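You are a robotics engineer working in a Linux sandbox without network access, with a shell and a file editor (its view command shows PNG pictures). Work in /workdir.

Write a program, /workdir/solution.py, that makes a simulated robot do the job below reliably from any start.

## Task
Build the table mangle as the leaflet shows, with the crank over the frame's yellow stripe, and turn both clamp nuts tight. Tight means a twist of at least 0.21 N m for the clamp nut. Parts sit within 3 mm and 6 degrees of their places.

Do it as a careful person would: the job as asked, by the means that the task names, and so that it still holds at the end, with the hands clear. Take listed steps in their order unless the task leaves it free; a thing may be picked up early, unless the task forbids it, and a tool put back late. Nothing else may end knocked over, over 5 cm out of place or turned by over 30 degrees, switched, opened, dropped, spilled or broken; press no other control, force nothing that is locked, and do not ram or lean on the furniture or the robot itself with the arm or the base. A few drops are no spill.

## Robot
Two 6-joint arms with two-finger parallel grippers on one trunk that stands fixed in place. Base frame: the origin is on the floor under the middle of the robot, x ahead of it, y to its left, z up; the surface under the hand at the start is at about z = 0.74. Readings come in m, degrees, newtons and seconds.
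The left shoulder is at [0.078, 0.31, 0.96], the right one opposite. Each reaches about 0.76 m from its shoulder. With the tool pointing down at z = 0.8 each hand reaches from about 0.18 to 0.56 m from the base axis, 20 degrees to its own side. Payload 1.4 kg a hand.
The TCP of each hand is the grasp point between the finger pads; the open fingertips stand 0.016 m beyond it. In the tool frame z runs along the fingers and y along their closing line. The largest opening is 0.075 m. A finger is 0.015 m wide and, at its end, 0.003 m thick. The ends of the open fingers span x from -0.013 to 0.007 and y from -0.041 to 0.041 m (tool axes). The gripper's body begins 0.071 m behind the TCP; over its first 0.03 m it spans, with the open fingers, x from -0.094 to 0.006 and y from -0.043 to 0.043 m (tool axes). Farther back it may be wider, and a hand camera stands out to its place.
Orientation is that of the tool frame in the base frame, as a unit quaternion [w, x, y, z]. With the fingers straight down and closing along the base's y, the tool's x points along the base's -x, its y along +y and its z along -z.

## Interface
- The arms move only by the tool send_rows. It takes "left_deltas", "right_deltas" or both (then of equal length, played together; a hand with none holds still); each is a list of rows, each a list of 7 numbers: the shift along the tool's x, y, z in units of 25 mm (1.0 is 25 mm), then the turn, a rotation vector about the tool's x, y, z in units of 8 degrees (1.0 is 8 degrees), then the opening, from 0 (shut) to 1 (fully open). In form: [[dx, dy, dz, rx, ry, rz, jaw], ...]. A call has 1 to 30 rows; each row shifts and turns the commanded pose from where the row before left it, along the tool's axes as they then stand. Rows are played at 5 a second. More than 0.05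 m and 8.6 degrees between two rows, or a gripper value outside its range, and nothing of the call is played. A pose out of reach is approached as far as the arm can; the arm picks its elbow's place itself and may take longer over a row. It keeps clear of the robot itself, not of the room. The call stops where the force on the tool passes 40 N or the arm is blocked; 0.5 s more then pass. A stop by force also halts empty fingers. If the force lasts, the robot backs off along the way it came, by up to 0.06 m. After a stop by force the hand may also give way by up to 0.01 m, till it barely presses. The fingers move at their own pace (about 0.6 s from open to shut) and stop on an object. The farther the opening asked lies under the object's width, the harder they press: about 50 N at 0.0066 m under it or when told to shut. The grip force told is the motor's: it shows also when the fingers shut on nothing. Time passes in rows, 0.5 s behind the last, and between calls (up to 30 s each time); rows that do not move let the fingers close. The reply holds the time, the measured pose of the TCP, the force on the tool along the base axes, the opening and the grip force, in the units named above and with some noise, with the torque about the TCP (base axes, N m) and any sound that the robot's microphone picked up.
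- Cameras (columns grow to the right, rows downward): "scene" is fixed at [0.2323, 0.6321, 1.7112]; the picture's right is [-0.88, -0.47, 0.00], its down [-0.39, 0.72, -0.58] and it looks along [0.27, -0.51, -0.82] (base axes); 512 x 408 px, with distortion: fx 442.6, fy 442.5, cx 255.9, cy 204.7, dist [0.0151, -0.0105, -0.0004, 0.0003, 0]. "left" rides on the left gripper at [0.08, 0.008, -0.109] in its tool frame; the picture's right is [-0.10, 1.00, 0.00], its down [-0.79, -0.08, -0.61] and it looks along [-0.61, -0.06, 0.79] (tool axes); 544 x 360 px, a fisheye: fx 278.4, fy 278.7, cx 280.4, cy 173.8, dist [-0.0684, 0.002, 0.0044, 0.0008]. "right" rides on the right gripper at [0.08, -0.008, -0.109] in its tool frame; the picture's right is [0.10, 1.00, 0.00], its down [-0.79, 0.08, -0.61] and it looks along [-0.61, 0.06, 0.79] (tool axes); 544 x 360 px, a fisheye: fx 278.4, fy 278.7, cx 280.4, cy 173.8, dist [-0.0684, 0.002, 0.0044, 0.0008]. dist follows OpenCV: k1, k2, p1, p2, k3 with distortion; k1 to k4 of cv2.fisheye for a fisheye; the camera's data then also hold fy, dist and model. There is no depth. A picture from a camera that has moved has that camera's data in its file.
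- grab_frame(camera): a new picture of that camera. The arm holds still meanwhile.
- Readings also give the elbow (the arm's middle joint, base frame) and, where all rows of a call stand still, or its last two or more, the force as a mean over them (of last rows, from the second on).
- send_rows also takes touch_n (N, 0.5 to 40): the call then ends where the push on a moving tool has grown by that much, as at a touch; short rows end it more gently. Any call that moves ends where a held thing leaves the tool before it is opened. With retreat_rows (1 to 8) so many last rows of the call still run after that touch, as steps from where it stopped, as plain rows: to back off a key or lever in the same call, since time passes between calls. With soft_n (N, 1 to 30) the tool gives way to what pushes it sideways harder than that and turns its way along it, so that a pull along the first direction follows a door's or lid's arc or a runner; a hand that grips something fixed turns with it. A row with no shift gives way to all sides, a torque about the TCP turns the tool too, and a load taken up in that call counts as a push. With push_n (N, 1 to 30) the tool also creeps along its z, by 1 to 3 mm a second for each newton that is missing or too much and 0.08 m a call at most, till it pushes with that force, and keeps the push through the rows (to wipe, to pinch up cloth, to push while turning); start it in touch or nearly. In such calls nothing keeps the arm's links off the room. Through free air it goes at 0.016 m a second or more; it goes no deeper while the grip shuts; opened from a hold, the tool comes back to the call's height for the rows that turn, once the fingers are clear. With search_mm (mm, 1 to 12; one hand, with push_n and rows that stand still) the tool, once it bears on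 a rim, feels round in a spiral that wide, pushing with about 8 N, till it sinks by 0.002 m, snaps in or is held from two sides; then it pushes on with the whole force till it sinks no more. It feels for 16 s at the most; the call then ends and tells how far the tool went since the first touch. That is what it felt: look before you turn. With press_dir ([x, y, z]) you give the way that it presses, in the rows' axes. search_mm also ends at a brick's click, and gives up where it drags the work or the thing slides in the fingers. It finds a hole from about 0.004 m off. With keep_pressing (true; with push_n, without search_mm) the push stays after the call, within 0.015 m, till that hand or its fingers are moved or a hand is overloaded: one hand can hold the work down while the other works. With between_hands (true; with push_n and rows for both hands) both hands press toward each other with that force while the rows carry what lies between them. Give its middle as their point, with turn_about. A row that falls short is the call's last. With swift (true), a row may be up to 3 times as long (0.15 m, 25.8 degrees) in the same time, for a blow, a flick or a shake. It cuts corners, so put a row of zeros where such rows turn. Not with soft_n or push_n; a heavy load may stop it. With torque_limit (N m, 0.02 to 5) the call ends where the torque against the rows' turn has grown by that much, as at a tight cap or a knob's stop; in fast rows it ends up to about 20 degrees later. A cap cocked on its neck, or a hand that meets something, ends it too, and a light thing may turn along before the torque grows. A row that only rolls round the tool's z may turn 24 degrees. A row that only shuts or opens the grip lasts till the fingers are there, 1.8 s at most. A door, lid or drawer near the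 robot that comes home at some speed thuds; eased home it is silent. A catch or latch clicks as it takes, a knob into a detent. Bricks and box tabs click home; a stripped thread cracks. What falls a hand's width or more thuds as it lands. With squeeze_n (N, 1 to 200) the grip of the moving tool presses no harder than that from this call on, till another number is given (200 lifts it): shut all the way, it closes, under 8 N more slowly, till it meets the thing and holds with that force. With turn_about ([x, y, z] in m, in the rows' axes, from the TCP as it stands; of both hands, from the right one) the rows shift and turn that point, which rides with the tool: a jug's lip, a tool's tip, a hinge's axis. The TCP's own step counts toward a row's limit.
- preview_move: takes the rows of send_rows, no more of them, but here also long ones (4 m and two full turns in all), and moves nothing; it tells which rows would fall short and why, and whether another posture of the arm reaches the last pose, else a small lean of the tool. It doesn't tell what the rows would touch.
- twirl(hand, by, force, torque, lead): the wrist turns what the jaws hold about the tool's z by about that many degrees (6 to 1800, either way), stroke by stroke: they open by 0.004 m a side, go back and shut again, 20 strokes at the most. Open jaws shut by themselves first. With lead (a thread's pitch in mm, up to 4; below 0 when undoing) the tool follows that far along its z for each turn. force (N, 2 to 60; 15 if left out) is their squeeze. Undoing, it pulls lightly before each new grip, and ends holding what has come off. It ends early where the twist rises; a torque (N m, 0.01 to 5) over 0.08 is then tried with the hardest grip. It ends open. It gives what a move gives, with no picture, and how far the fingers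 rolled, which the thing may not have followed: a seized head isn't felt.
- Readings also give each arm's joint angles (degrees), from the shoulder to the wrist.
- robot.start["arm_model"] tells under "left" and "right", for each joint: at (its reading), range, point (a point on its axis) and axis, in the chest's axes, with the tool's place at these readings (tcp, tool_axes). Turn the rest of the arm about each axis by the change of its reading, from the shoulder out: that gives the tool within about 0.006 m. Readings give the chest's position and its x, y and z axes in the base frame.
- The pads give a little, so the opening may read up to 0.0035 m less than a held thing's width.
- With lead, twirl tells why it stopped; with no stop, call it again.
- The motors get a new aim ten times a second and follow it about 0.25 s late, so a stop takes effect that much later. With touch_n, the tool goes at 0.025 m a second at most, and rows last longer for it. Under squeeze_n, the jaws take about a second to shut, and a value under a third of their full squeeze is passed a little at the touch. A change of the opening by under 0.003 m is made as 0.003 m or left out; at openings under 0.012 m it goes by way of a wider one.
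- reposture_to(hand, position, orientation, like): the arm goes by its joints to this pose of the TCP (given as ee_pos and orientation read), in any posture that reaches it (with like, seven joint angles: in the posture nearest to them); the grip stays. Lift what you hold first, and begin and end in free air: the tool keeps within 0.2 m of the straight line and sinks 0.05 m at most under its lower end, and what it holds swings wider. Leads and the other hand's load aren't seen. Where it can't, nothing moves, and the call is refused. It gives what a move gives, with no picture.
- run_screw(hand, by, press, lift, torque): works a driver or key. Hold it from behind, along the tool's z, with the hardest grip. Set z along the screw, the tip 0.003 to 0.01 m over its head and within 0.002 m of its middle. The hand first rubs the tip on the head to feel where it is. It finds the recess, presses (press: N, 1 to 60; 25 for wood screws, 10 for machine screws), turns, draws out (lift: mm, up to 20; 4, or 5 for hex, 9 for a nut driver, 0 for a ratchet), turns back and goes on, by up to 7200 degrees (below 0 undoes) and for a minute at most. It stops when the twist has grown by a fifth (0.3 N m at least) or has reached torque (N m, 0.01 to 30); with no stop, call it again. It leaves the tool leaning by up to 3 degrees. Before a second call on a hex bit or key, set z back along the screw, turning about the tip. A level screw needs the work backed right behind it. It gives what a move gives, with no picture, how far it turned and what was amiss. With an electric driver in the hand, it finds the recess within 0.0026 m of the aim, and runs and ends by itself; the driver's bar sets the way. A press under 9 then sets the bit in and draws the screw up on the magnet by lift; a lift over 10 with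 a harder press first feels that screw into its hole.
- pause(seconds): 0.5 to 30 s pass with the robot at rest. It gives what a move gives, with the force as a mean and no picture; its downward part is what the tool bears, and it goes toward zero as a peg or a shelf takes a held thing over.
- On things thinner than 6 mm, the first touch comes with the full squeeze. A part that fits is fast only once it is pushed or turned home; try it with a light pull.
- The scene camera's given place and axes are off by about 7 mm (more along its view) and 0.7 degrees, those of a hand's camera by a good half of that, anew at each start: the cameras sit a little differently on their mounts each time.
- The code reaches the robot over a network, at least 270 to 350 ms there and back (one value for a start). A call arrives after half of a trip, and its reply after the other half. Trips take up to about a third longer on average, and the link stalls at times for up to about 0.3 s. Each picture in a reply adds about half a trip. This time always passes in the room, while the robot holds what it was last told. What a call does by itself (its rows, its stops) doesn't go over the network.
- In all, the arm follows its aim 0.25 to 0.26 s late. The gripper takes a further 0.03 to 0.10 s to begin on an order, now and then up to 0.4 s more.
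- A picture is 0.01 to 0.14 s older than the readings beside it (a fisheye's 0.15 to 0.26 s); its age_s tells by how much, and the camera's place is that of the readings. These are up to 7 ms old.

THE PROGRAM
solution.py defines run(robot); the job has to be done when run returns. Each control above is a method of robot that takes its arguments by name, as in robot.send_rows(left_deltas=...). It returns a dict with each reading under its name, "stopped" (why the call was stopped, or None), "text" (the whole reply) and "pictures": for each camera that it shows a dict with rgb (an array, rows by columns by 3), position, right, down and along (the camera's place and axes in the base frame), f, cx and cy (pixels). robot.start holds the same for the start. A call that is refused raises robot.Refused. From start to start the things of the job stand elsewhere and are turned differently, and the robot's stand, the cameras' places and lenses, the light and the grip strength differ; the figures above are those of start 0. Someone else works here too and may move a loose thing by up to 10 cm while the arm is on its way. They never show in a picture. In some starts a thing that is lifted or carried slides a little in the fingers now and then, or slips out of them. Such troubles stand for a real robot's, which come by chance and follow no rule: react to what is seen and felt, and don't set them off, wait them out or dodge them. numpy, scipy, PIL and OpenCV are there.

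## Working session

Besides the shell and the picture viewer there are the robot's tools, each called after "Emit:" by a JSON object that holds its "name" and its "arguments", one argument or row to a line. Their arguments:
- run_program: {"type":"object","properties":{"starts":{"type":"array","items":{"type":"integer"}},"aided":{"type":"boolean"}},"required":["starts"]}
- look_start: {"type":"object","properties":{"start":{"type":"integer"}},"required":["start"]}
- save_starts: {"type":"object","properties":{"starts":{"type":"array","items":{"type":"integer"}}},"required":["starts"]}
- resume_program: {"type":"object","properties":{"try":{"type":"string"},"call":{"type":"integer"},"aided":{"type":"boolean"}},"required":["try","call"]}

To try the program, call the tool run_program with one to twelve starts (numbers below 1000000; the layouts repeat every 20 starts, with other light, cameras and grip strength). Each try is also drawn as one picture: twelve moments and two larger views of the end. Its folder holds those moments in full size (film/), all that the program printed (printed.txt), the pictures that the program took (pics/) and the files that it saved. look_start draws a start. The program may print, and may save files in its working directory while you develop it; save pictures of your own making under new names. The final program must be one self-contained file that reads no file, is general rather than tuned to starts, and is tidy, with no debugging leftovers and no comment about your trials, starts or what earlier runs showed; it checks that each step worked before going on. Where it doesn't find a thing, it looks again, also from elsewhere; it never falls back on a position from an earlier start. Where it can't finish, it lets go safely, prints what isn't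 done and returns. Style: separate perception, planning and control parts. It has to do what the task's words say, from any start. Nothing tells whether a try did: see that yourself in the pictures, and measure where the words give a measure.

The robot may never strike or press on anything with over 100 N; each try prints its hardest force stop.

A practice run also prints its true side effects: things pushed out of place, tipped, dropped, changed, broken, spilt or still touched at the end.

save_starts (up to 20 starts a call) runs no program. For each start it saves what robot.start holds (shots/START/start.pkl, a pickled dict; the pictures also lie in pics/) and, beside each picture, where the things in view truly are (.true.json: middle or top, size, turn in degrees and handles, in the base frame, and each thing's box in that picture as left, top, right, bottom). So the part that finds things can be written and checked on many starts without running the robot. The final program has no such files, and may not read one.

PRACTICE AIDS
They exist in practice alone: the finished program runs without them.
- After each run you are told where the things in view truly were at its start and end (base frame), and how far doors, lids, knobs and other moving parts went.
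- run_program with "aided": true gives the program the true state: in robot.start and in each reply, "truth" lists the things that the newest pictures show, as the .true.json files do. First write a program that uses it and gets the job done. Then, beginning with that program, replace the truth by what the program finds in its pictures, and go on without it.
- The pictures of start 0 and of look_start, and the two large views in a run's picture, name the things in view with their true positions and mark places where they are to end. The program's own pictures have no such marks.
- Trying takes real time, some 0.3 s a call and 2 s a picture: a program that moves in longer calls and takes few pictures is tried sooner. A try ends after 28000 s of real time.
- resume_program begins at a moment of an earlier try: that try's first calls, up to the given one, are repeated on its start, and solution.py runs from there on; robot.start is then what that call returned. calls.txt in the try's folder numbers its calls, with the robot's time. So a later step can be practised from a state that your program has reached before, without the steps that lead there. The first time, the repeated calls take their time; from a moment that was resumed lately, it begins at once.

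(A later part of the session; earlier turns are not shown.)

```bash
cd /workdir; ls; wc -l src/*.py *.py; cat src/a_geometry.py src/b_kinematics.py
```

```text
kin.pkl
kin2.pkl
lib.py
mont.py
old
picl.py
pics
plot.py
r1.py
r2.py
r3.py
r4.py
refine.py
runs
shots
solution.py
src
start0
t0.py
t1.py
t10.py
t11.py
t2.py
t3.py
t4.py
t5.py
t6.py
t7.py
t8.py
t9.py
truth.py
up.py
v
v004.pkl
  113 src/a_geometry.py
   72 src/b_kinematics.py
   95 src/c_solids.py
   15 src/d_shapes.py
  237 src/e_vision.py
  148 src/f_belief.py
   76 src/x_base.py
   55 src/x_params.py
   58 lib.py
   11 mont.py
   22 picl.py
   19 plot.py
   19 r1.py
   24 r2.py
    5 r3.py
   28 r4.py
   40 refine.py
  193 solution.py
   34 t0.py
    7 t1.py
   12 t10.py
    7 t11.py
   24 t2.py
   10 t3.py
   41 t4.py
   16 t5.py
   12 t6.py
   36 t7.py
   21 t8.py
   18 t9.py
    7 truth.py
    6 up.py
 1481 total
"""Builds the table mangle: drip pan, rollers, blocks, springs, boards, top bar and nuts.

Lengths are in metres and poses are 4 x 4 matrices; the shapes of the parts are in millimetres.
"""
import functools
import itertools
import math

import cv2
import numpy as np
from scipy.ndimage import gaussian_filter1d
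from scipy.spatial import ConvexHull
from scipy.spatial.transform import Rotation

MM = 0.001
UP = np.array([0.0, 0.0, 1.0])


# ======================================================================================
# Geometry
# ======================================================================================

def rot(vector):
    return cv2.Rodrigues(np.asarray(vector, float))[0]


def rotvec(R):
    sine = np.array([R[2, 1] - R[1, 2], R[0, 2] - R[2, 0], R[1, 0] - R[0, 1]]) / 2
    size, cosine = math.sqrt(sine @ sine), (np.trace(R) - 1) / 2
    if cosine < -0.99:
        return Rotation.from_matrix(R).as_rotvec()
    return sine * math.atan2(size, cosine) / max(size, 1e-12)


def rx(degrees):
    return rot([np.radians(degrees), 0, 0])


def ry(degrees):
    return rot([0, np.radians(degrees), 0])


def rz(degrees):
    return rot([0, 0, np.radians(degrees)])


def pose(R=None, p=(0, 0, 0)):
    T = np.eye(4)
    if R is not None:
        T[:3, :3] = R
    T[:3, 3] = p
    return T


def shift(x=0.0, y=0.0, z=0.0):
    return pose(None, (x, y, z))


def inv(T):
    return pose(T[:3, :3].T, -T[:3, :3].T @ T[:3, 3])


def apply(T, points):
    return np.asarray(points) @ T[:3, :3].T + T[:3, 3]


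def screw(x):
    """The pose after a small steady motion with velocity x[:3] and turn x[3:]."""
    half = rot(x[3:] / 2)
    return pose(half @ half, half @ x[:3])


def unscrew(T):
    turn = rotvec(T[:3, :3])
    return np.r_[rot(-turn / 2) @ T[:3, 3], turn]


def adjoint(T):
    """Takes such motions from the frame T to the frame that T is given in."""
    A = np.zeros((6, 6))
    A[:3, :3] = A[3:, 3:] = T[:3, :3]
    A[:3, 3:] = np.cross(T[:3, 3], T[:3, :3].T).T
    return A


def spread(millimetres, degrees):
    """The covariance of a pose, from one or three deviations each of place and turn."""
    return np.diag(np.r_[np.ones(3) * millimetres * MM, np.ones(3) * np.radians(degrees)] ** 2)


def blend(A, B, share):
    turn = rotvec(A[:3, :3].T @ B[:3, :3])
    return pose(A[:3, :3] @ rot(turn * share), A[:3, 3] + share * (B[:3, 3] - A[:3, 3]))


def gap(A, B):
    """Distance and angle (degrees) between two poses."""
    turn = rotvec(A[:3, :3].T @ B[:3, :3])
    return np.linalg.norm(A[:3, 3] - B[:3, 3]), np.degrees(np.linalg.norm(turn))


def heading(T):
    return np.degrees(np.arctan2(T[1, 0], T[0, 0]))


def wrap(degrees, period=360.0):
    return (degrees + period / 2) % period - period / 2


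def unit(v):
    return v / np.maximum(np.linalg.norm(v, axis=-1, keepdims=True), 1e-12)


# ======================================================================================
# Kinematics of the arms (joint angles in degrees)
# ======================================================================================

SIDES = {"left": 1, "right": -1}
DOWN = np.diag([-1.0, 1.0, -1.0])
JOINT_AXES = np.array([[0, 0, 1], [0, 1, 0], [0, 1, 0], [0, 1, 0], [1, 0, 0], [0, 0, 1]], float)
JOINT_POINTS = np.array([[0, 0, 0], [0.02, 0, 0], [0.02, 0, 0.264], [0.265, 0, 0.324],
                         [0.265, 0, 0.25], [0.265, 0, 0.2147]])
JOINT_REST = np.array([0, 0, 90, 90, 0, 0.0])
JOINT_LOW = np.array([-120, -88, 20, -88, -88, -118.0])
JOINT_HIGH = np.array([120, 118, 175, 88, 88, 118.0])
TOOL_AT_REST = pose(DOWN, (0.221, 0, 0.0837))
WRIST_IN_TOOL = np.array([-0.044, 0, -0.1663])
UPPER_ARM, FOREARM, FOREARM_BEND = 0.264, math.hypot(0.245, 0.06), math.atan2(0.06, 0.245)


def arm_base(side):
    return np.array([0.06, 0.3 * SIDES[side], 0.96])


def tool_axes(yaw, tilt=0.0, roll=0.0):
    """Fingers down with the camera behind them, then tilted forward and turned."""
    return rz(yaw) @ ry(-tilt) @ rx(roll) @ DOWN


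def links(side, q):
    """How each of the six links is displaced from the posture of rest."""
    T, chain = pose(None, arm_base(side)), []
    for axis, point, angle in zip(JOINT_AXES, JOINT_POINTS, np.radians(q - JOINT_REST)):
        R = rot(axis * angle)
        T = T @ pose(R, point - R @ point)
        chain.append(T)
    return np.array(chain)


def forward(side, q):
    return links(side, q)[-1] @ TOOL_AT_REST


def joint_twists(side, q, about=(0, 0, 0)):
    """Columns: the velocity of a point and the turn that each joint gives, per radian."""
    chain = links(side, q)
    axes = np.einsum("jab,jb->ja", chain[:, :3, :3], JOINT_AXES)
    points = np.einsum("jab,jb->ja", chain[:, :3, :3], JOINT_POINTS) + chain[:, :3, 3]
    return np.c_[np.cross(axes, np.asarray(about) - points), axes].T


def inverse(side, T):
    """Joint angles for a pose of the tool, or None if it is too far away."""
    x, y, z = T[:3, 3] + T[:3, :3] @ WRIST_IN_TOOL - arm_base(side)
    swing = math.degrees(math.atan2(y, x))
    R = rz(-swing) @ T[:3, :3]
    sway = math.degrees(math.asin(min(1.0, max(-1.0, R[1, 2]))))
    pitch = math.atan2(-R[0, 2], -R[2, 2])
    rest = (ry(math.degrees(pitch)) @ rx(sway)).T @ R @ DOWN
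    out, up = math.hypot(x, y) - 0.02 + 0.074 * math.sin(pitch), z + 0.074 * math.cos(pitch)
    cosine = (out ** 2 + up ** 2 - UPPER_ARM ** 2 - FOREARM ** 2) / (2 * UPPER_ARM * FOREARM)
    if abs(cosine) > 1:
        return None
    bend = math.acos(cosine)
    shoulder = math.atan2(out, up) - math.atan2(FOREARM * math.sin(bend), UPPER_ARM + FOREARM * cosine)
    elbow = bend + FOREARM_BEND
    return np.array([swing, *np.degrees([shoulder, elbow, math.pi + pitch - shoulder - elbow]),
                     sway, heading(rest)])


def joint_room(q):
    """Degrees left to the nearest end of a joint's range."""
    return -np.inf if q is None else min(np.min(q - JOINT_LOW), np.min(JOINT_HIGH - q))
```

```bash
cd /workdir; cat src/c_solids.py src/d_shapes.py src/e_vision.py
```

```text
# ======================================================================================
# Shapes: every thing is a union of convex solids
# ======================================================================================

PAINTS = {
    "table": (214, 172, 116), "green": (42, 108, 64), "yellow": (232, 196, 44),
    "steel": (150, 145, 140), "brass": (170, 112, 30), "cream": (232, 220, 184),
    "grey": (108, 110, 112), "zinc": (104, 106, 104), "pine": (224, 176, 112),
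    "white": (226, 218, 200), "red": (170, 30, 26), "black": (46, 44, 44),
    "brown": (140, 92, 54), "handle": (168, 84, 44), "hole": (40, 32, 22),
    "finger": (48, 46, 44), "bulk": (48, 46, 44),
}
PAINT = {name: i for i, name in enumerate(PAINTS)}


class Solid:
    """The convex hull of some points (mm). The edges of "bulk" are too rough to be looked for."""

    def __init__(self, points, paint):
        self.points = np.asarray(points, float) * MM
        self.paint = PAINT[paint]
        hull = ConvexHull(self.points)
        planes = hull.equations
        first = np.unique(np.round(planes * [1, 1, 1, 10], 4) + 0.0, axis=0, return_index=True)[1]
        self.planes = planes[first]
        self.edges = []
        for face, (corners, others) in enumerate(zip(hull.simplices, hull.neighbors)):
            for k, other in enumerate(others):
                if other > face and planes[face, :3] @ planes[other, :3] < 0.9995:
                    ends = self.points[np.delete(corners, k)]
                    self.edges.append((*ends, planes[face, :3], planes[other, :3]))


def box(xs, ys, zs, paint):
    return Solid(list(itertools.product(xs, ys, zs)), paint)


def plate(xs, outline, paint):
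    """A convex outline in y and z, drawn out along x."""
    return Solid([(x, y, z) for x in xs for y, z in outline], paint)


def rod(axis, ends, radius, paint, at=(0, 0), sides=16):
    """A cylinder along the axis (0, 1 or 2), whose other two coordinates are `at`."""
    turns = np.arange(sides) * 2 * np.pi / sides
    ring = radius * (1 + (np.pi / sides) ** 2 / 6) * np.c_[np.cos(turns), np.sin(turns)] + at
    return Solid([np.insert(p, axis, end) for end in ends for p in ring], paint)


def hole(radius, height, at=(0, 0)):
    return rod(2, (height - 0.1, height + 0.1), radius, "hole", at)


class Shape:
    """Solids in one frame, with points sampled along their edges."""

    def __init__(self, solids, spacing=1.5):
        self.solids = solids
        self.planes = np.vstack([s.planes for s in solids])
        self.starts = np.cumsum([0] + [len(s.planes) for s in solids[:-1]])
        self.paints = np.array([s.paint for s in solids])
        self.corners = np.vstack([s.points for s in solids])
        low, high = self.corners.min(0), self.corners.max(0)
        self.middle, self.radius = (low + high) / 2, np.linalg.norm(high - low) / 2
        rows = []
        for solid in solids:
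            for a, b, left, right in solid.edges:
                length = np.linalg.norm(b - a)
                if length > 0.5 * MM:
                    count = int(np.ceil(length / (spacing * MM)))
                    along = a + (np.arange(count)[:, None] + 0.5) / count * (b - a)
                    rows.append(np.c_[along, np.tile([*(b - a) / count, *left, *right, solid.paint],
                                                     (count, 1))])
        self.points, self.steps, self.left, self.right, paint = np.split(np.vstack(rows), [3, 6, 9, 12], 1)
        self.sharp = paint[:, 0] != PAINT["bulk"]
        self.rounded = np.sum(self.left * self.right, 1) > 0.82

    def cast(self, eye, rays):
        """Inverse depth (0 for a miss), paint and face normal that rays from the eye meet."""
        room = -(self.planes[:, :3] @ eye + self.planes[:, 3])
        room[np.abs(room) < 1e-7] = 1e-7
        nearness = (self.planes[:, :3] / room[:, None]).astype("f4") @ rays.T.astype("f4")
        best = np.zeros(len(rays), "f4")
        paint, face = np.zeros(len(rays), int), np.zeros(len(rays), int)
        for solid, start in zip(self.solids, self.starts):
            span = np.arange(start, start + len(solid.planes))
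            front, back = span[room[span] < 0], span[room[span] > 0]
            if len(front):
                enter = nearness[front].min(0)
                hit = np.flatnonzero((enter > best) & (enter > nearness[back].max(0)))
                best[hit], paint[hit] = enter[hit], solid.paint
                face[hit] = front[nearness[np.ix_(front, hit)].argmin(0)]
        return best, paint, self.planes[face, :3]


@functools.lru_cache(64)
def hand_shape(side, opening):
    """The gripper with its camera, in the tool's frame, at an opening in millimetres."""
    cuts = [(14.3, (5.7, -5.8), (0.3, 3.2)), (-7.4, (3.3, -22), (0.2, 8.5)),
            (-50, (6.2, -68), (4.6, 22.9)), (-70, (6.2, -94), (4.6, 25))]
    half, mirror, solids = opening / 2, SIDES[side], []
    for sign in (1, -1):
        rings = [[(x, sign * (half + y), z) for x in xs for y in ys] for z, xs, ys in cuts]
        solids += [Solid(a + b, paint) for a, b, paint in zip(rings, rings[1:], ("finger", "finger", "bulk"))]
    solids += [box((-20, 6.2), (mirror * (half - 34.8), mirror * (half + 5)), (-72, -65.1), "finger"),
               box((-90, 0), (-47, 47), (-98, -71), "bulk"),
               rod(2, (-200, -98), 33, "bulk", (-44, 0), sides=8)]
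    return Shape(solids)


# ======================================================================================
# Perception: pictures, and fitting shapes to their edges
# ======================================================================================

TONE_AXES = np.array([[0.22, 0.22, 0.22], [1.3, -1.3, 0.0], [0.5, 0.5, -1.0]], "f4")


def tones(rgb):
    """Log brightness and two log colour ratios, so that shade hardly counts."""
    return np.log(np.asarray(rgb, "f4") + 14) @ TONE_AXES.T


PAINT_TONES = tones(list(PAINTS.values()))


class Picture:
    """A picture, its lens, and the pose T of its camera as far as that is known."""

    def __init__(self, data):
        self.rgb = np.asarray(data["rgb"], "f4")
        self.focus = np.array([data["f"], data.get("fy", data["f"])])
        self.centre = np.array([data["cx"], data["cy"]])
        self.dist = np.asarray(data.get("dist", np.zeros(5)), float)
        self.fisheye = data.get("model") == "fisheye"
        axes = np.c_[data["right"], data["down"], data["along"]]
        self.T = pose(Rotation.from_matrix(axes).as_matrix(), data["position"])
        self.size = np.array(self.rgb.shape[1::-1])
        self.tone = tones(cv2.GaussianBlur(self.rgb, (0, 0), 0.7))
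        self.own = []
        self.slope_maps = {}

    def project(self, X):
        """Pixels of points given in the camera's frame."""
        k = self.dist
        if self.fisheye:
            r = np.maximum(np.hypot(X[..., 0], X[..., 1]), 1e-9)
            t = np.minimum(np.arctan2(r, X[..., 2]), 1.6)
            s = t * t
            flat = X[..., :2] * (t * (1 + s * (k[0] + s * (k[1] + s * (k[2] + s * k[3])))) / r)[..., None]
        else:
            flat = X[..., :2] / np.maximum(X[..., 2:], 1e-3)
            x, y = flat[..., 0], flat[..., 1]
            s = np.minimum(x * x + y * y, 1.5)
            lean = np.stack([2 * k[2] * x * y + k[3] * (s + 2 * x * x),
                             k[2] * (s + 2 * y * y) + 2 * k[3] * x * y], -1)
            flat = flat * (1 + s * (k[0] + s * (k[1] + s * k[4])))[..., None] + lean
        return flat * self.focus + self.centre

    def rays(self, pixels):
        """Unit rays through pixels, in the camera's frame."""
        flat = (np.asarray(pixels, float) - self.centre) / self.focus
        guess = flat
        for _ in range(4):
            if self.fisheye:
                t = np.linalg.norm(guess, axis=-1, keepdims=True)
                ray = np.concatenate([guess * np.sinc(t / np.pi), np.cos(t)], -1)
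            else:
                ray = unit(np.concatenate([guess, np.ones_like(guess[..., :1])], -1))
            guess = guess + flat - (self.project(ray) - self.centre) / self.focus
        return ray

    def inside(self, pixels, margin=3):
        within = np.all((pixels > margin) & (pixels < self.size - 1 - margin), -1)
        if self.fisheye:
            within &= np.linalg.norm(pixels - self.centre, axis=-1) < 0.96 * self.focus[0] - margin
        return within

    def slopes(self, blur):
        """Slopes of tone along the rows and the columns, scaled so that blur doesn't lessen them."""
        if blur not in self.slope_maps:
            soft = cv2.GaussianBlur(self.tone, (0, 0), blur)
            self.slope_maps[blur] = [cv2.Sobel(soft, -1, dx, 1 - dx) * blur / 10 for dx in (1, 0)]
        return self.slope_maps[blur]

    @staticmethod
    def sample(image, pixels):
        return cv2.remap(image, pixels.astype("f4"), None, cv2.INTER_LINEAR,
                         borderMode=cv2.BORDER_REPLICATE)


def cast(things, rays):
    """Inverse depth, paint and normal that rays meet among things (shape, pose in the camera)."""
    nearness = np.zeros(len(rays))
    paint, normal = np.full(len(rays), PAINT["table"]), np.zeros((len(rays), 3))
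    for shape, T in things:
        middle = apply(T, shape.middle)
        reach = np.sqrt(max(middle @ middle - shape.radius ** 2, 0))
        near = np.flatnonzero(rays @ middle > (reach if reach else -1))
        if len(near):
            w, p, n = shape.cast(inv(T)[:3, 3], rays[near] @ T[:3, :3])
            closer = w > nearness[near]
            at = near[closer]
            nearness[at], paint[at], normal[at] = w[closer], p[closer], n[closer] @ T[:3, :3].T
    return nearness, paint, normal


class Outline:
    """The points on a shape's edges that a picture should show, and what lies on either side."""

    def __init__(self, picture, shape, T, others, every=3.0):
        X = apply(T, shape.points)
        facing = [np.sum((n @ T[:3, :3].T) * X, 1) < 0 for n in (shape.left, shape.right)]
        shows = np.where(shape.rounded, facing[0] ^ facing[1], facing[0] | facing[1])
        index = np.flatnonzero(shows & shape.sharp)
        pixels = picture.project(X[index])
        step = picture.project(X[index] + shape.steps[index] @ T[:3, :3].T) - pixels
        length = np.linalg.norm(step, axis=1)
        run = np.floor(np.cumsum(np.minimum(length, every)) / every)
        keep = (np.diff(run, prepend=-1) > 0) & picture.inside(pixels)
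        index, pixels = index[keep], pixels[keep]
        across = unit(step[keep])[:, ::-1] * [1, -1]
        depth = np.linalg.norm(X[index], axis=1)
        rays = np.vstack([unit(X[index]), picture.rays(np.vstack([pixels - across, pixels + across]))])
        near, paint, normal = (np.split(a, 3) for a in cast([(shape, T), *others], rays))
        same = paint[1] == paint[2]
        flush = same & (np.sum(normal[1] * normal[2], 1) > 0.9)
        dark = (paint[1] >= PAINT["finger"]) & (paint[2] >= PAINT["finger"])
        keep = (near[0] * (depth - 0.6 * MM) < 1) & ~flush & ~dark
        for other in (o for o in others if any(o is own for own in picture.own)):
            for side in (-4, 4):
                keep &= cast([other], picture.rays(pixels + side * across))[0] * depth < 1
        self.points, self.pixels = shape.points[index[keep]], pixels[keep]
        self.across, self.crease = across[keep], same[keep]
        self.outward = np.clip((near[1] - near[2]) * depth * 40, -1, 1)[keep]
        self.paints = np.c_[paint[1], paint[2]][keep]
        self.change = PAINT_TONES[self.paints[:, 1]] - PAINT_TONES[self.paints[:, 0]]
        self.weight = np.where(self.crease, 0.3, 1.0)

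    def __len__(self):
        return len(self.points)

    def strength(self, slope):
        """How much (0 to 1) slopes of tone, an array per point, look like the expected edges."""
        size = np.linalg.norm(self.change, axis=1)
        agreed = np.maximum(np.einsum("nkc,nc->nk", slope, unit(self.change)), 0)
        plain = np.linalg.norm(slope, axis=2)
        trust = np.clip(size / 0.25, 0, 0.85)[:, None]
        value = trust * agreed + (1 - trust) * plain
        return value ** 2 / (value ** 2 + (0.015 + 0.05 * np.minimum(size, 0.8))[:, None] ** 2), value

    def measure(self, picture, reach):
        """Offsets (px) and strengths of the likely edges across each point."""
        offsets = np.arange(-reach - 1, reach + 1.01, 0.5)
        line = self.pixels[:, None] + offsets[:, None] * self.across[:, None]
        side = self.across[:, None, ::-1] * [1, -1]
        colour = sum(picture.sample(picture.rgb, line + k * side) for k in (-1.2, 0, 1.2)) / 3
        slope = gaussian_filter1d(colour, 1.3, axis=1, order=1, mode="nearest") * 2
        level = gaussian_filter1d(colour, 5.0, axis=1, mode="nearest") + 14
        strength, value = self.strength((slope / level) @ TONE_AXES.T)
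        before, here, after = value[:, :-2], value[:, 1:-1], value[:, 2:]
        peak = (here > before) & (here >= after) & picture.inside(line[:, 1:-1], 1)
        fine = 0.25 * (before - after) / np.minimum(before - 2 * here + after, -1e-9)
        rank = np.argsort(-np.where(peak, here, -1), axis=1)[:, :5]
        self.offsets = np.take_along_axis(offsets[1:-1] + np.clip(fine, -0.25, 0.25), rank, 1)
        self.found = np.take_along_axis(strength[:, 1:-1] * peak, rank, 1)

    def match(self, picture, T, slack):
        """Misses (px) and weights of the best edge at each point, with the shape at T."""
        moved = np.sum((picture.project(apply(T, self.points)) - self.pixels) * self.across, 1)
        miss = self.offsets - moved[:, None]
        fit = self.found / (1 + (miss / slack) ** 2) ** 2
        best = fit.argmax(1)[:, None]
        return np.take_along_axis(miss, best, 1)[:, 0], np.take_along_axis(fit, best, 1)[:, 0]

    def flow(self, picture, T):
        """How each point's pixel moves with a small motion of the shape: n x 2 x 6."""
        X = apply(T, self.points)
        by_shift = np.stack([picture.project(X + 1e-5 * axis) - picture.project(X)
                             for axis in T[:3, :3].T], -1) / 1e-5
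        return np.concatenate([by_shift, np.cross(self.points[:, None], by_shift)], -1)

    def rate(self, picture, T, motions, blur):
        """How well the picture bears out each of many small motions of the shape."""
        turned = Rotation.from_rotvec(motions[:, 3:]).as_matrix()
        shifted = Rotation.from_rotvec(motions[:, 3:] / 2).apply(motions[:, :3])
        X = apply(T, np.tensordot(self.points, turned, (1, 2)) + shifted).astype("f4")
        pixels = picture.project(X)
        slope = sum(picture.sample(image, pixels) * self.across[:, k, None, None].astype("f4")
                    for k, image in enumerate(picture.slopes(blur)))
        strength = np.where(picture.inside(pixels), self.strength(slope)[0], 0.15)
        return self.weight @ strength / self.weight.sum()


def rough_fit(picture, shape, T, cov, others):
    """Searches the poses that the covariance allows, from coarse to fine."""
    root = np.linalg.cholesky(cov + 1e-12 * np.eye(6))
    random = np.random.default_rng(0)
    outline = Outline(picture, shape, T, others, every=max(2.5, min(12, 12 * shape.radius / T[2, 3])))
    if len(outline) < 8:
        return np.zeros(6)
    flow = outline.flow(picture, T) @ root
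    sizes, axes = np.linalg.eigh(np.einsum("nai,naj->ij", flow, flow) / len(flow))
    sizes = np.sqrt(np.maximum(sizes, 1e-9))
    best, width = np.zeros((1, 6)), 1.3 * sizes
    while width.max() > 1.5:
        blur = next((b for b in (1.2, 2.5) if np.prod(np.maximum(2 * width / b, 1)) < 1500), 5.0)
        count = int(np.clip(6 * np.prod(np.maximum(2 * width / blur, 1)), 100, 2000))
        tries = best[random.integers(len(best), size=count)]
        tries = np.vstack([best, tries + random.normal(size=(count, 6)) * width / sizes * (width > 0.7)])
        rating = outline.rate(picture, T, tries @ (root @ axes).T, blur) - 0.004 * np.sum(tries ** 2, 1)
        best = tries[np.argsort(-rating)[:6]]
        width = np.minimum(width, min(width.max() / 2, 1.2 * blur))
    return root @ axes @ best[0]


class Fit:
    """A shape fitted to a picture: its pose T in the camera, the share `score` of its edges that
    are borne out, and the curvature and slope of their likelihood over small motions."""

    def __init__(self, picture, shape, T, cov, others):
        stiffness = np.linalg.inv(cov + 1e-12 * np.eye(6))
        self.motion = rough_fit(picture, shape, T, cov, others)
        self.score = self.count = 0
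        for reach, slack in ((6, 2.5), (4, 1.4), (3, 0.9)):
            self.T = T @ screw(self.motion)
            outline = Outline(picture, shape, self.T, others, every=2.5)
            if len(outline) < 10:
                self.score = 0
                return
            outline.measure(picture, reach)
            J = np.einsum("na,nai->ni", outline.across, outline.flow(picture, self.T))
            for _ in range(4):
                miss, weight = outline.match(picture, self.T, slack)
                self.score = weight @ outline.weight / outline.weight.sum()
                self.weigh(np.c_[J, outline.outward], miss, weight * outline.weight / 0.6 ** 2)
                self.motion += np.linalg.solve(self.curvature + stiffness, self.slope - stiffness @ self.motion)
                before, self.T = self.T, T @ screw(self.motion)
        self.T, self.outline, self.count = before, outline, outline.weight.sum()
        self.surprise = np.sqrt(self.motion @ stiffness @ self.motion)

    def weigh(self, J, miss, weight):
        """Sums up the edges; the whole outline may look a little swollen or shrunk."""
        H, g = J.T @ (J * weight[:, None]), J.T @ (weight * miss)
        share = H[:6, 6] / (H[6, 6] + 1 / 0.2 ** 2)
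        self.curvature, self.slope = H[:6, :6] - np.outer(share, H[6, :6]), g[:6] - share * g[6]
```

```bash
cd /workdir; cat src/f_belief.py src/x_params.py lib.py r2.py r3.py r4.py
```

```text
# ======================================================================================
# Perception: one Kalman filter over the arms' errors and the poses of all things
# ======================================================================================

class Belief:
    """The joint covariance of its members, each of which has six unknowns."""

    SIZE = 6 * 28

    def __init__(self):
        self.cov = np.zeros((self.SIZE, self.SIZE))
        self.members = []

    def enrol(self, member, cov):
        at = slice(6 * len(self.members), 6 * len(self.members) + 6)
        self.members.append(member)
        self.cov[at, at] = cov
        return at

    def rewrite(self, at, J, noise):
        """The unknowns `at` become J times all unknowns, plus noise."""
        rows = J @ self.cov
        self.cov[at], self.cov[:, at] = rows, rows.T
        self.cov[at, at] = rows @ J.T + noise

    def learn(self, camera, thing, fit):
        """Takes in a fit of the thing in a picture of that camera."""
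        damp = np.linalg.inv(np.eye(6) + fit.curvature @ spread(0.15, 0.07))
        H, g, total = damp @ fit.curvature, damp @ fit.slope, np.zeros(self.SIZE)
        for _ in range(3):
            T, J = thing.seen_from(camera)
            gain = self.cov @ J.T @ np.linalg.inv(np.eye(6) + H @ J @ self.cov @ J.T)
            step = gain @ (g - H @ (unscrew(inv(fit.T) @ T) - J @ total)) - total
            total += step
            for member in self.members:
                member.nudge(step[member.at])
        self.cov -= gain @ H @ J @ self.cov
        self.cov = (self.cov + self.cov.T) / 2


class Joints:
    """An arm's joint readings q, and the offsets by which the true angles differ from them."""

    def __init__(self, belief, side):
        self.side, self.q, self.offsets = side, JOINT_REST.copy(), np.zeros(6)
        self.at = belief.enrol(self, np.diag(np.radians([1.5, 3, 3.5, 4, 2, 3]) ** 2))

    def nudge(self, x):
        self.offsets += np.degrees(x)

    def pose(self):
        return forward(self.side, self.q + self.offsets)

    def sway(self):
        J = np.zeros((6, Belief.SIZE))
        J[:, self.at] = joint_twists(self.side, self.q + self.offsets)
        return J


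class Body:
    """Something with an uncertain pose T on its parent (None for the robot's base)."""

    def __init__(self, belief, parent, T, cov):
        self.belief, self.parent, self.T = belief, parent, T
        self.at = belief.enrol(self, cov)

    def nudge(self, x):
        self.T = self.T @ screw(x)

    def pose(self):
        return self.parent.pose() @ self.T if self.parent else self.T

    def sway(self):
        """How the body moves in the base frame with each unknown."""
        J = self.parent.sway() if self.parent else np.zeros((6, Belief.SIZE))
        J[:, self.at] = adjoint(self.pose())
        return J

    def seen_from(self, other):
        """The pose in the other's frame, and how it moves (in own axes) with each unknown."""
        T = self.pose()
        return inv(other.pose()) @ T, adjoint(inv(T)) @ (self.sway() - other.sway())

    def doubt(self, other):
        J = self.seen_from(other)[1]
        return J @ self.belief.cov @ J.T

    def put(self, parent, T, cov):
        """Forgets what was known: the body is at about T on this parent."""
        self.parent, self.T = parent, T
        self.belief.rewrite(self.at, np.zeros((6, Belief.SIZE)), cov)

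    def hand_over(self, parent, noise, keep=np.eye(6)):
        """The body stays where it is but rides on a new parent; `keep` picks what is still known."""
        self.T, J = self.seen_from(parent)
        self.parent = parent
        self.belief.rewrite(self.at, keep @ J, noise)

    def loosen(self, noise):
        self.belief.cov[self.at, self.at] += noise


class Rig:
    """Where one hand and its camera truly are, given the arm's readings."""

    PLAY = spread(1.5, 0.3)

    def __init__(self, belief, side, reading):
        self.side = side
        self.joints = Joints(belief, side)
        self.hand = Body(belief, self.joints, np.eye(4), self.PLAY)
        self.mount = inv(self.tool_reading(reading)) @ Picture(reading["pictures"][side]).T
        self.camera = Body(belief, self.hand, self.mount, spread(np.array([2.5, 2.5, 4.5]), 0.3))
        self.read(reading)

    def tool_reading(self, reading):
        w, *xyz = reading[self.side + "_orientation"]
        return pose(Rotation.from_quat([*xyz, w]).as_matrix(), reading[self.side + "_ee_pos"])

    def read(self, reading):
        self.opening = reading[self.side + "_finger_gap"]
        self.follow(self.tool_reading(reading))

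    def follow(self, T):
        """Takes the tool's pose as read. The play of the links changes as the arm moves."""
        distance, angle = gap(forward(self.side, self.joints.q), T)
        q = inverse(self.side, T)
        self.joints.q = self.joints.q if q is None else q
        if distance > 0.5 * MM or angle > 0.3:
            keep = math.exp(-(distance + 2 * MM * angle + 3 * MM) / 0.2)
            J = np.zeros((6, Belief.SIZE))
            J[:, self.hand.at] = keep * np.eye(6)
            self.hand.T = screw(keep * unscrew(self.hand.T))
            self.hand.belief.rewrite(self.hand.at, J, (1 - keep ** 2) * self.PLAY)

    def tool_at(self, q):
        return forward(self.side, q + self.joints.offsets) @ self.hand.T

    def joints_for(self, T):
        """The readings at which the tool truly is at T, or None."""
        q = inverse(self.side, T @ inv(self.hand.T))
        return None if q is None else q - self.joints.offsets

    @property
    def shape(self):
        return hand_shape(self.side, round(self.opening / MM * 2) / 2)


def frame_shape(hy=74.5,bz=8,xo=117.3,xi=105,wy=78,wz=80,wt=74,wr=50,py=56,pz=92,pr=2.5,ty=22,tr=2.8,sy=12.2,sz=68,cy=30,tz=168,ch=3,cz=6,rx_=97,ry_=27,rw=2.5,rz_=12,y0=121,y1=133,yy=69):
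    xc=(xo+xi)/2
    s=[box((-135,135),(-hy,hy),(0,bz),"green"), box((y0,y1),(-yy,yy),(bz,bz+0.2),"yellow")]
    for a in (1,-1):
        xs=(a*xi,a*xo)
        s.append(box(xs,(-cy,cy),(bz,sz),"green"))
        s.append(rod(2,(tz,192),tr,"steel",(a*xc,a*ty)))
        s.append(box((-rx_-rw,rx_+rw),(a*ry_,a*(ry_+rw)),(bz,rz_),"green"))
        s.append(box((a*rx_,a*(rx_+rw)),(-ry_,ry_),(bz,rz_),"green"))
        for b in (1,-1):
            s.append(plate(xs,[(b*sy,sz),(b*cy,sz),(b*cy,tz),(b*(sy+ch),tz),(b*sy,tz-cz)],"green"))
            s.append(plate(xs,[(b*cy,wr),(b*wy,wt),(b*wy,wz),(b*cy,wz)],"green"))
            s.append(rod(2,(wz,pz),pr,"steel",(a*xc,b*py)))
    return Shape(s)

def hand_p(gap=75,m=1,z0=15,z1=-9,z2=-50,t0=3,t1=7.5,t2=20.5,xf0=6,xf1=6,xf2=7,xb0=-5.6,xb1=-22,xb2=-58,c0=0,c1=0,c2=2.5,rl=34.8,rz0=-66,zb=15):
    s=[]
    rings=[(z0,xf0,xb0,c0,t0,zb),(z1,xf1,xb1,c1,t1,z1),(z2,xf2,xb2,c2,t2,z2),(-70,xf2,-94,c2,25,-70)]
    for a in (1,-1):
        R=[[(x,a*(gap/2+y),zz) for x,zz in ((f,z),(b,zk)) for y in (c,t)] for z,f,b,c,t,zk in rings]
        for u,v,p in zip(R,R[1:],("finger","finger","bulk")): s.append(Solid(u+v,p))
    s.append(box((-20,xf2),(m*(gap/2-rl),m*(gap/2+5)),(-72,rz0),"finger"))
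    s.append(box((-88,0),(-47,47),(-98,-71),"bulk"))
    return Shape(s)
def roller_p(L=96,cr=15,cl=103,br=12,bl=120,R=20,crank=False,sl=134,sr=5,al=138,aw=7,ab=8,ae=62,hr=9,hz=55,hl=182):
    s=[rod(0,(-L,L),R,"cream" if crank else "grey",sides=24)]
    for a in(1,-1): s+=[rod(0,(a*L,a*cl),cr,"steel"),rod(0,(a*cl,a*bl),br,"brass")]
    if crank: s+=[rod(0,(bl,sl),sr,"steel",sides=12),box((sl,al),(-aw,aw),(-ae,ab),"steel"),rod(0,(al,hl),hr,"handle",(0,-hz),sides=12)]
    return Shape(s)
def pan_p(X=94.5,Y=26.5,x=90,y=22,H=20,t=2,f=2):
    s=[box((-x,x),(-y,y),(0,f),"zinc")]
    for a in(1,-1):
        s.append(Solid([(b*(u-d),a*(v-d),z) for b in(1,-1) for d in(0,t) for u,v,z in((x,y,0),(X,Y,H))],"zinc"))
        s.append(Solid([(a*(u-d),b*(v-d),z) for b in(1,-1) for d in(0,t) for u,v,z in((x,y,0),(X,Y,H))],"zinc"))
    return Shape(s)
def bar_p(X=125,Y=30,H=10,rl=55,rw=7,rh=28,hx=111.5,hy=22,hr=3.5):
    return Shape([box((-X,X),(-Y,Y),(0,H),"green"),box((-rl,rl),(-rw,rw),(H,rh),"green"),hole(hr,H,(hx,hy)),hole(hr,H,(-hx,-hy))])
def board_p(X=122,Y=22,H=9,hx=111.5,hy=0,hr=3.8):
    return Shape([box((-X,X),(-Y,Y),(0,H),"pine"),hole(hr,H,(hx,hy)),hole(hr,H,(-hx,hy))])
def block_p(xo=13,xi=8.2,Y=17,y=12.2,H=17,pr=3,ph=27,ch=3,cz=5,z0=0.):
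    s=[box((-xi,xi),(-y,y),(0,H),"white"),rod(2,(H,ph),pr,"white",sides=12)]
    for a in(1,-1): s.append(Solid([(a*x,b*Y,z) for b in(1,-1) for x,z in((xo,z0),(xo,H),(xi,H),(xi,z0+cz),(xi+ch,z0))],"white"))
    return Shape(s)
def spring_p(R=9,H=17,hr=4.3):
    return Shape([rod(2,(0,H),R,"red"),hole(hr,H)])
def nut_p(R=14.6,H=15,br=5,hr=3.2):
    return Shape([rod(2,(0,H),R,"black",sides=24),rod(2,(H-.1,H+.1),br,"brass"),hole(hr,H+.1)])
def rest_p(X=82,Y=63,H=6,px=70,pl=7,c=35,yi=18,yo=26,ph=28):
    s=[box((-X,X),(-Y,Y),(0,H),"brown")]
    for a in(1,-1):
        for b in(1,-1):
            for d in (1,-1): s.append(box((a*px-pl,a*px+pl),(b*c+d*yi,b*c+d*yo),(H,ph),"brown"))
    return Shape(s)
def rack_p(X=90,Y=115,H=6,px=70,pl=6,ph=14,ry_=115):
    return Shape([box((-X,X),(-Y,Y),(0,H),"brown")]+[box((a*px-pl,a*px+pl),(-ry_,ry_),(H,ph),"brown") for a in(1,-1)])
import pickle,time,sys,glob
for f in sorted(glob.glob('/workdir/src/[a-w]_*.py'))+['/workdir/src/x_params.py']: exec(compile(open(f).read(),f,'exec'))
from picl import *
np.set_printoptions(precision=2,suppress=True,linewidth=170)
def draw(pic,items,s=3,box=None,gamma=.8,others=(),r=12):
    im=(255*(pic.rgb/255)**gamma).astype(np.uint8)
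    im=cv2.resize(im,None,fx=s,fy=s,interpolation=cv2.INTER_CUBIC)
    for k,(shape,T) in enumerate(items):
        o=Outline(pic,shape,T,[x for j,x in enumerate(items) if j!=k]+list(others),every=2)
        for p,c in zip(o.pixels,o.crease): cv2.circle(im,tuple(np.round(((p+.5)*s-.5)*16).astype(int).tolist()),r,(0,255,255) if c else (255,0,255),-1,cv2.LINE_AA,4)
    if box is not None:
        box=np.maximum(np.array(box,int),0); im=im[box[1]*s:box[3]*s,box[0]*s:box[2]*s]
    return im
def around(pic,shape,T,m=10):
    p=pic.project(apply(T,shape.corners)); return np.r_[p.min(0)-m,p.max(0)+m]
def tcp(rd,side):
    q=rd[side+'_orientation']; return pose(Rotation.from_quat([*q[1:],q[0]]).as_matrix(),rd[side+'_ee_pos'])
import inspect
from scipy.spatial import cKDTree
def sample_index(shape):
    rows=[]; base=0
    for s in shape.solids:
        for a,b,_,_ in s.edges:
            L=np.linalg.norm(b-a)
            if L>0.5*MM:
                n=int(np.ceil(L/(1.5*MM))); ia=base+np.argmin(np.linalg.norm(s.points-a,axis=1)); ib=base+np.argmin(np.linalg.norm(s.points-b,axis=1))
                rows+=[(ia,ib,(k+.5)/n) for k in range(n)]
        base+=len(s.points)
    return np.array(rows)
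def refine(fn,views,free,iters=4,par=None,reach=3,slack=0.8,crease=None,pw=.3):
    """views: dicts pic,T0,cov,x,others,kw"""
    d={k:v.default for k,v in inspect.signature(fn).parameters.items()}; d.update(par or {})
    for it in range(iters):
        cache={}; H=np.eye(len(free))*pw; g=np.zeros(len(free)); sc=[]
        for v in views:
            kw=v.get('kw',{}); key=tuple(kw.items())
            if key not in cache:
                S=fn(**{**d,**kw}); idx=sample_index(S); D=[]
                for k in free:
                    c=(fn(**{**d,**kw,k:d[k]+0.01}).corners-S.corners)/0.01
                    D.append(c[idx[:,0].astype(int)]*(1-idx[:,2:])+c[idx[:,1].astype(int)]*idx[:,2:])
                cache[key]=S,cKDTree(S.points),np.array(D)
            S,tree,D=cache[key]; pic=v['pic']; W=np.linalg.inv(v['cov']); x=v.setdefault('x',np.zeros(6)); T=v['T0']@screw(x)
            o=Outline(pic,S,T,v['others'],every=2)
            if len(o)<10: continue
            if crease is not None: o.weight[o.crease]=crease
            o.measure(pic,reach); J=np.einsum("na,nai->ni",o.across,o.flow(pic,T))
            for _ in range(4):
                m,w=o.match(pic,T,slack); w=w*o.weight
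                x+=np.linalg.solve(J.T@(J*w[:,None])+W,J.T@(w*m)-W@x); T=v['T0']@screw(x)
            v['T']=T; m,w=o.match(pic,T,slack); w=w*o.weight; sc.append(w.sum()/o.weight.sum()); v['sc']=sc[-1]
            Jp=np.einsum('knc,nc->nk',D[:,tree.query(o.points)[1]],J[:,:3])
            A=np.linalg.inv(J.T@(J*w[:,None])+W); B=J.T@(Jp*w[:,None])
            H+=Jp.T@(Jp*w[:,None])-B.T@A@B; g+=Jp.T@(w*m)-B.T@A@(J.T@(w*m)-W@x)
        x=np.linalg.solve(H,g)*1.3
        for k,dx in zip(free,x): d[k]=float(d[k]+np.clip(dx,-1.5,1.5))
        if it==iters-1: print(round(np.mean(sc),3),','.join(f'{k}={d[k]:.1f}' for k in free))
    return d
from lib import *
FP=dict(hy=73.4, bz=9.6, xo=118.0, xi=104.9, wy=77.9, wz=79.8, wt=75.0, wr=45.2, py=57.0, pz=92.2, pr=2.7, ty=22.1, tr=2.2, sy=13.4, sz=65.5, cy=29.6, tz=167.4, ch=2.3, cz=5.1, rx_=97.3, ry_=28.2, rz_=14.3, y0=120.2, y1=133.4, yy=69.4)
def calibrate(run,st,verbose=True):
    d=pickle.load(open(f'shots/{st}/start.pkl','rb')); P=[e for e in pics(run) if e['cam']!='scene']
    from truth import truth
    t=[x for x in truth(st) if x['name']=='mangle frame'][0]
    B=Belief(); R={s:Rig(B,s,d) for s in SIDES}; base=Body(B,None,np.eye(4),np.zeros((6,6)))
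    F=Body(B,None,pose(rz(t['yaw']),[*t['centre'][:2],.74]),spread(np.array([.4,.4,.1]),np.array([.01,.01,.3]))); S=frame_shape(**FP)
    out=[]
    for rep in range(2):
      for i,e in enumerate(P):
        r=R[e['cam']]; pic=Picture(e['rep']['pictures'][e['cam']]); r.follow(pic.T@inv(r.mount)); t0=time.time()
        if rep==0 and i%4==0:
            T,J=r.hand.seen_from(r.camera); f=Fit(pic,r.shape,T,r.hand.doubt(r.camera),[]); B.learn(r.camera,r.hand,f)
        pic.own=[(r.shape,inv(r.camera.T))]
        T,J=F.seen_from(r.camera); f=Fit(pic,S,T,F.doubt(r.camera),pic.own)
        if f.score>.35 and f.count>25: B.learn(r.camera,F,f)
        if verbose and f.count: print(i,e['cam'],round(f.score,2),int(f.count),f.motion*[1e3,1e3,1e3,57,57,57],round(f.surprise,1),round(time.time()-t0,2))
        if rep: pic.T=r.camera.pose(); pic.frame=(S,inv(pic.T)@F.pose()); pic.sc=f.score; out.append(pic)
      verbose=False
    for r in R.values(): print(r.joints.offsets,unscrew(inv(r.mount)@r.camera.T)*[1e3,1e3,1e3,57,57,57])
    return out
if __name__=='__main__':
    V=calibrate('004_start12',12); pickle.dump(V,open('v004.pkl','wb'))
from lib import *
exec(open('r2.py').read().split("if __name__")[0].replace("        if rep: pic.T","        if rep and f.score>.45 and f.count>250: DATA.append(dict(run=run,side=r.side,q=r.joints.q.copy(),T=f.T,H=f.curvature,mount=r.mount,cam=r.camera.T.copy(),F=F.pose(),off=r.joints.offsets.copy(),cmd=e.get('cmd')))\n        if rep: pic.T"))
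DATA=[]
for run,st in [('004_start12',12)]+[(f'006_start{s}',s) for s in(5,8,14,16)]: calibrate(run,st,0)
pickle.dump(DATA,open('kin2.pkl','wb'))
from lib import *
from scipy.optimize import least_squares
D=pickle.load(open('kin2.pkl','rb'))
COM=np.array([[0,0,0],[.02,0,.132],[.14,0,.31],[.28,0,.28],[.275,0,.24],[.262,0,.18]]); MASS=np.array([0,1.2,1.0,.45,.4,.7])
def torque(side,q):
    C=links(side,q); c=[apply(T,p) for T,p in zip(C,COM)]
    return np.array([sum((C[j][:3,:3]@JOINT_AXES[j])@np.cross(c[k]-apply(C[j],JOINT_POINTS[j]),[0,0,-9.8*MASS[k]]) for k in range(j,6)) for j in range(6)])
U=np.array([1e-3]*3+[.01745]*3)
for mode in ['off','off base']:
  tot=[]; print(mode)
  for run in sorted({d['run'] for d in D}):
    for side in SIDES:
        O=[d for d in D if d['run']==run and d['side']==side]
        if len(O)<12: continue
        TQ=[torque(side,o['q']) for o in O]
        DIR=[np.clip((inverse(side,o['cmd'])-o['q'])/.3,-1,1) if o['cmd'] is not None else np.zeros(6) for o in O]
        def res(x,raw=False):
            x=x.reshape(-1,6); r=[]
            for o,tq,di in zip(O,TQ,DIR):
                dq=x[0]+x[2]*tq*('grav' in mode)+x[4]*('gain' in mode)*(o['q']-JOINT_REST)/100+x[6]*di*('dir' in mode)
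                Tt=forward(side,o['q']+dq)@screw(x[5]*U*('tool' in mode))
                Tm=screw(x[3]*U*('base' in mode)+x[7]*U*[1,1,0,0,0,1]*.1)@o['F']@inv(o['T'])@inv(O[-1]['cam']@screw(x[1]*U*.1))
                r.append(unscrew(inv(Tt)@Tm)/U)
            r=np.array(r)
            return r if raw else np.r_[(r/[1,1,1,.2,.2,.2]).ravel(),(x/5).ravel()]
        s=least_squares(res,np.zeros(48)); r=res(s.x,True); tot.append(r); x=s.x.reshape(-1,6)
        print('  ',run[4:],side[0],np.sqrt((r**2).mean(0)),x[0],O[-1]['off'],x[3])
  print('  rms',np.sqrt((np.vstack(tot)**2).mean(0)))
```

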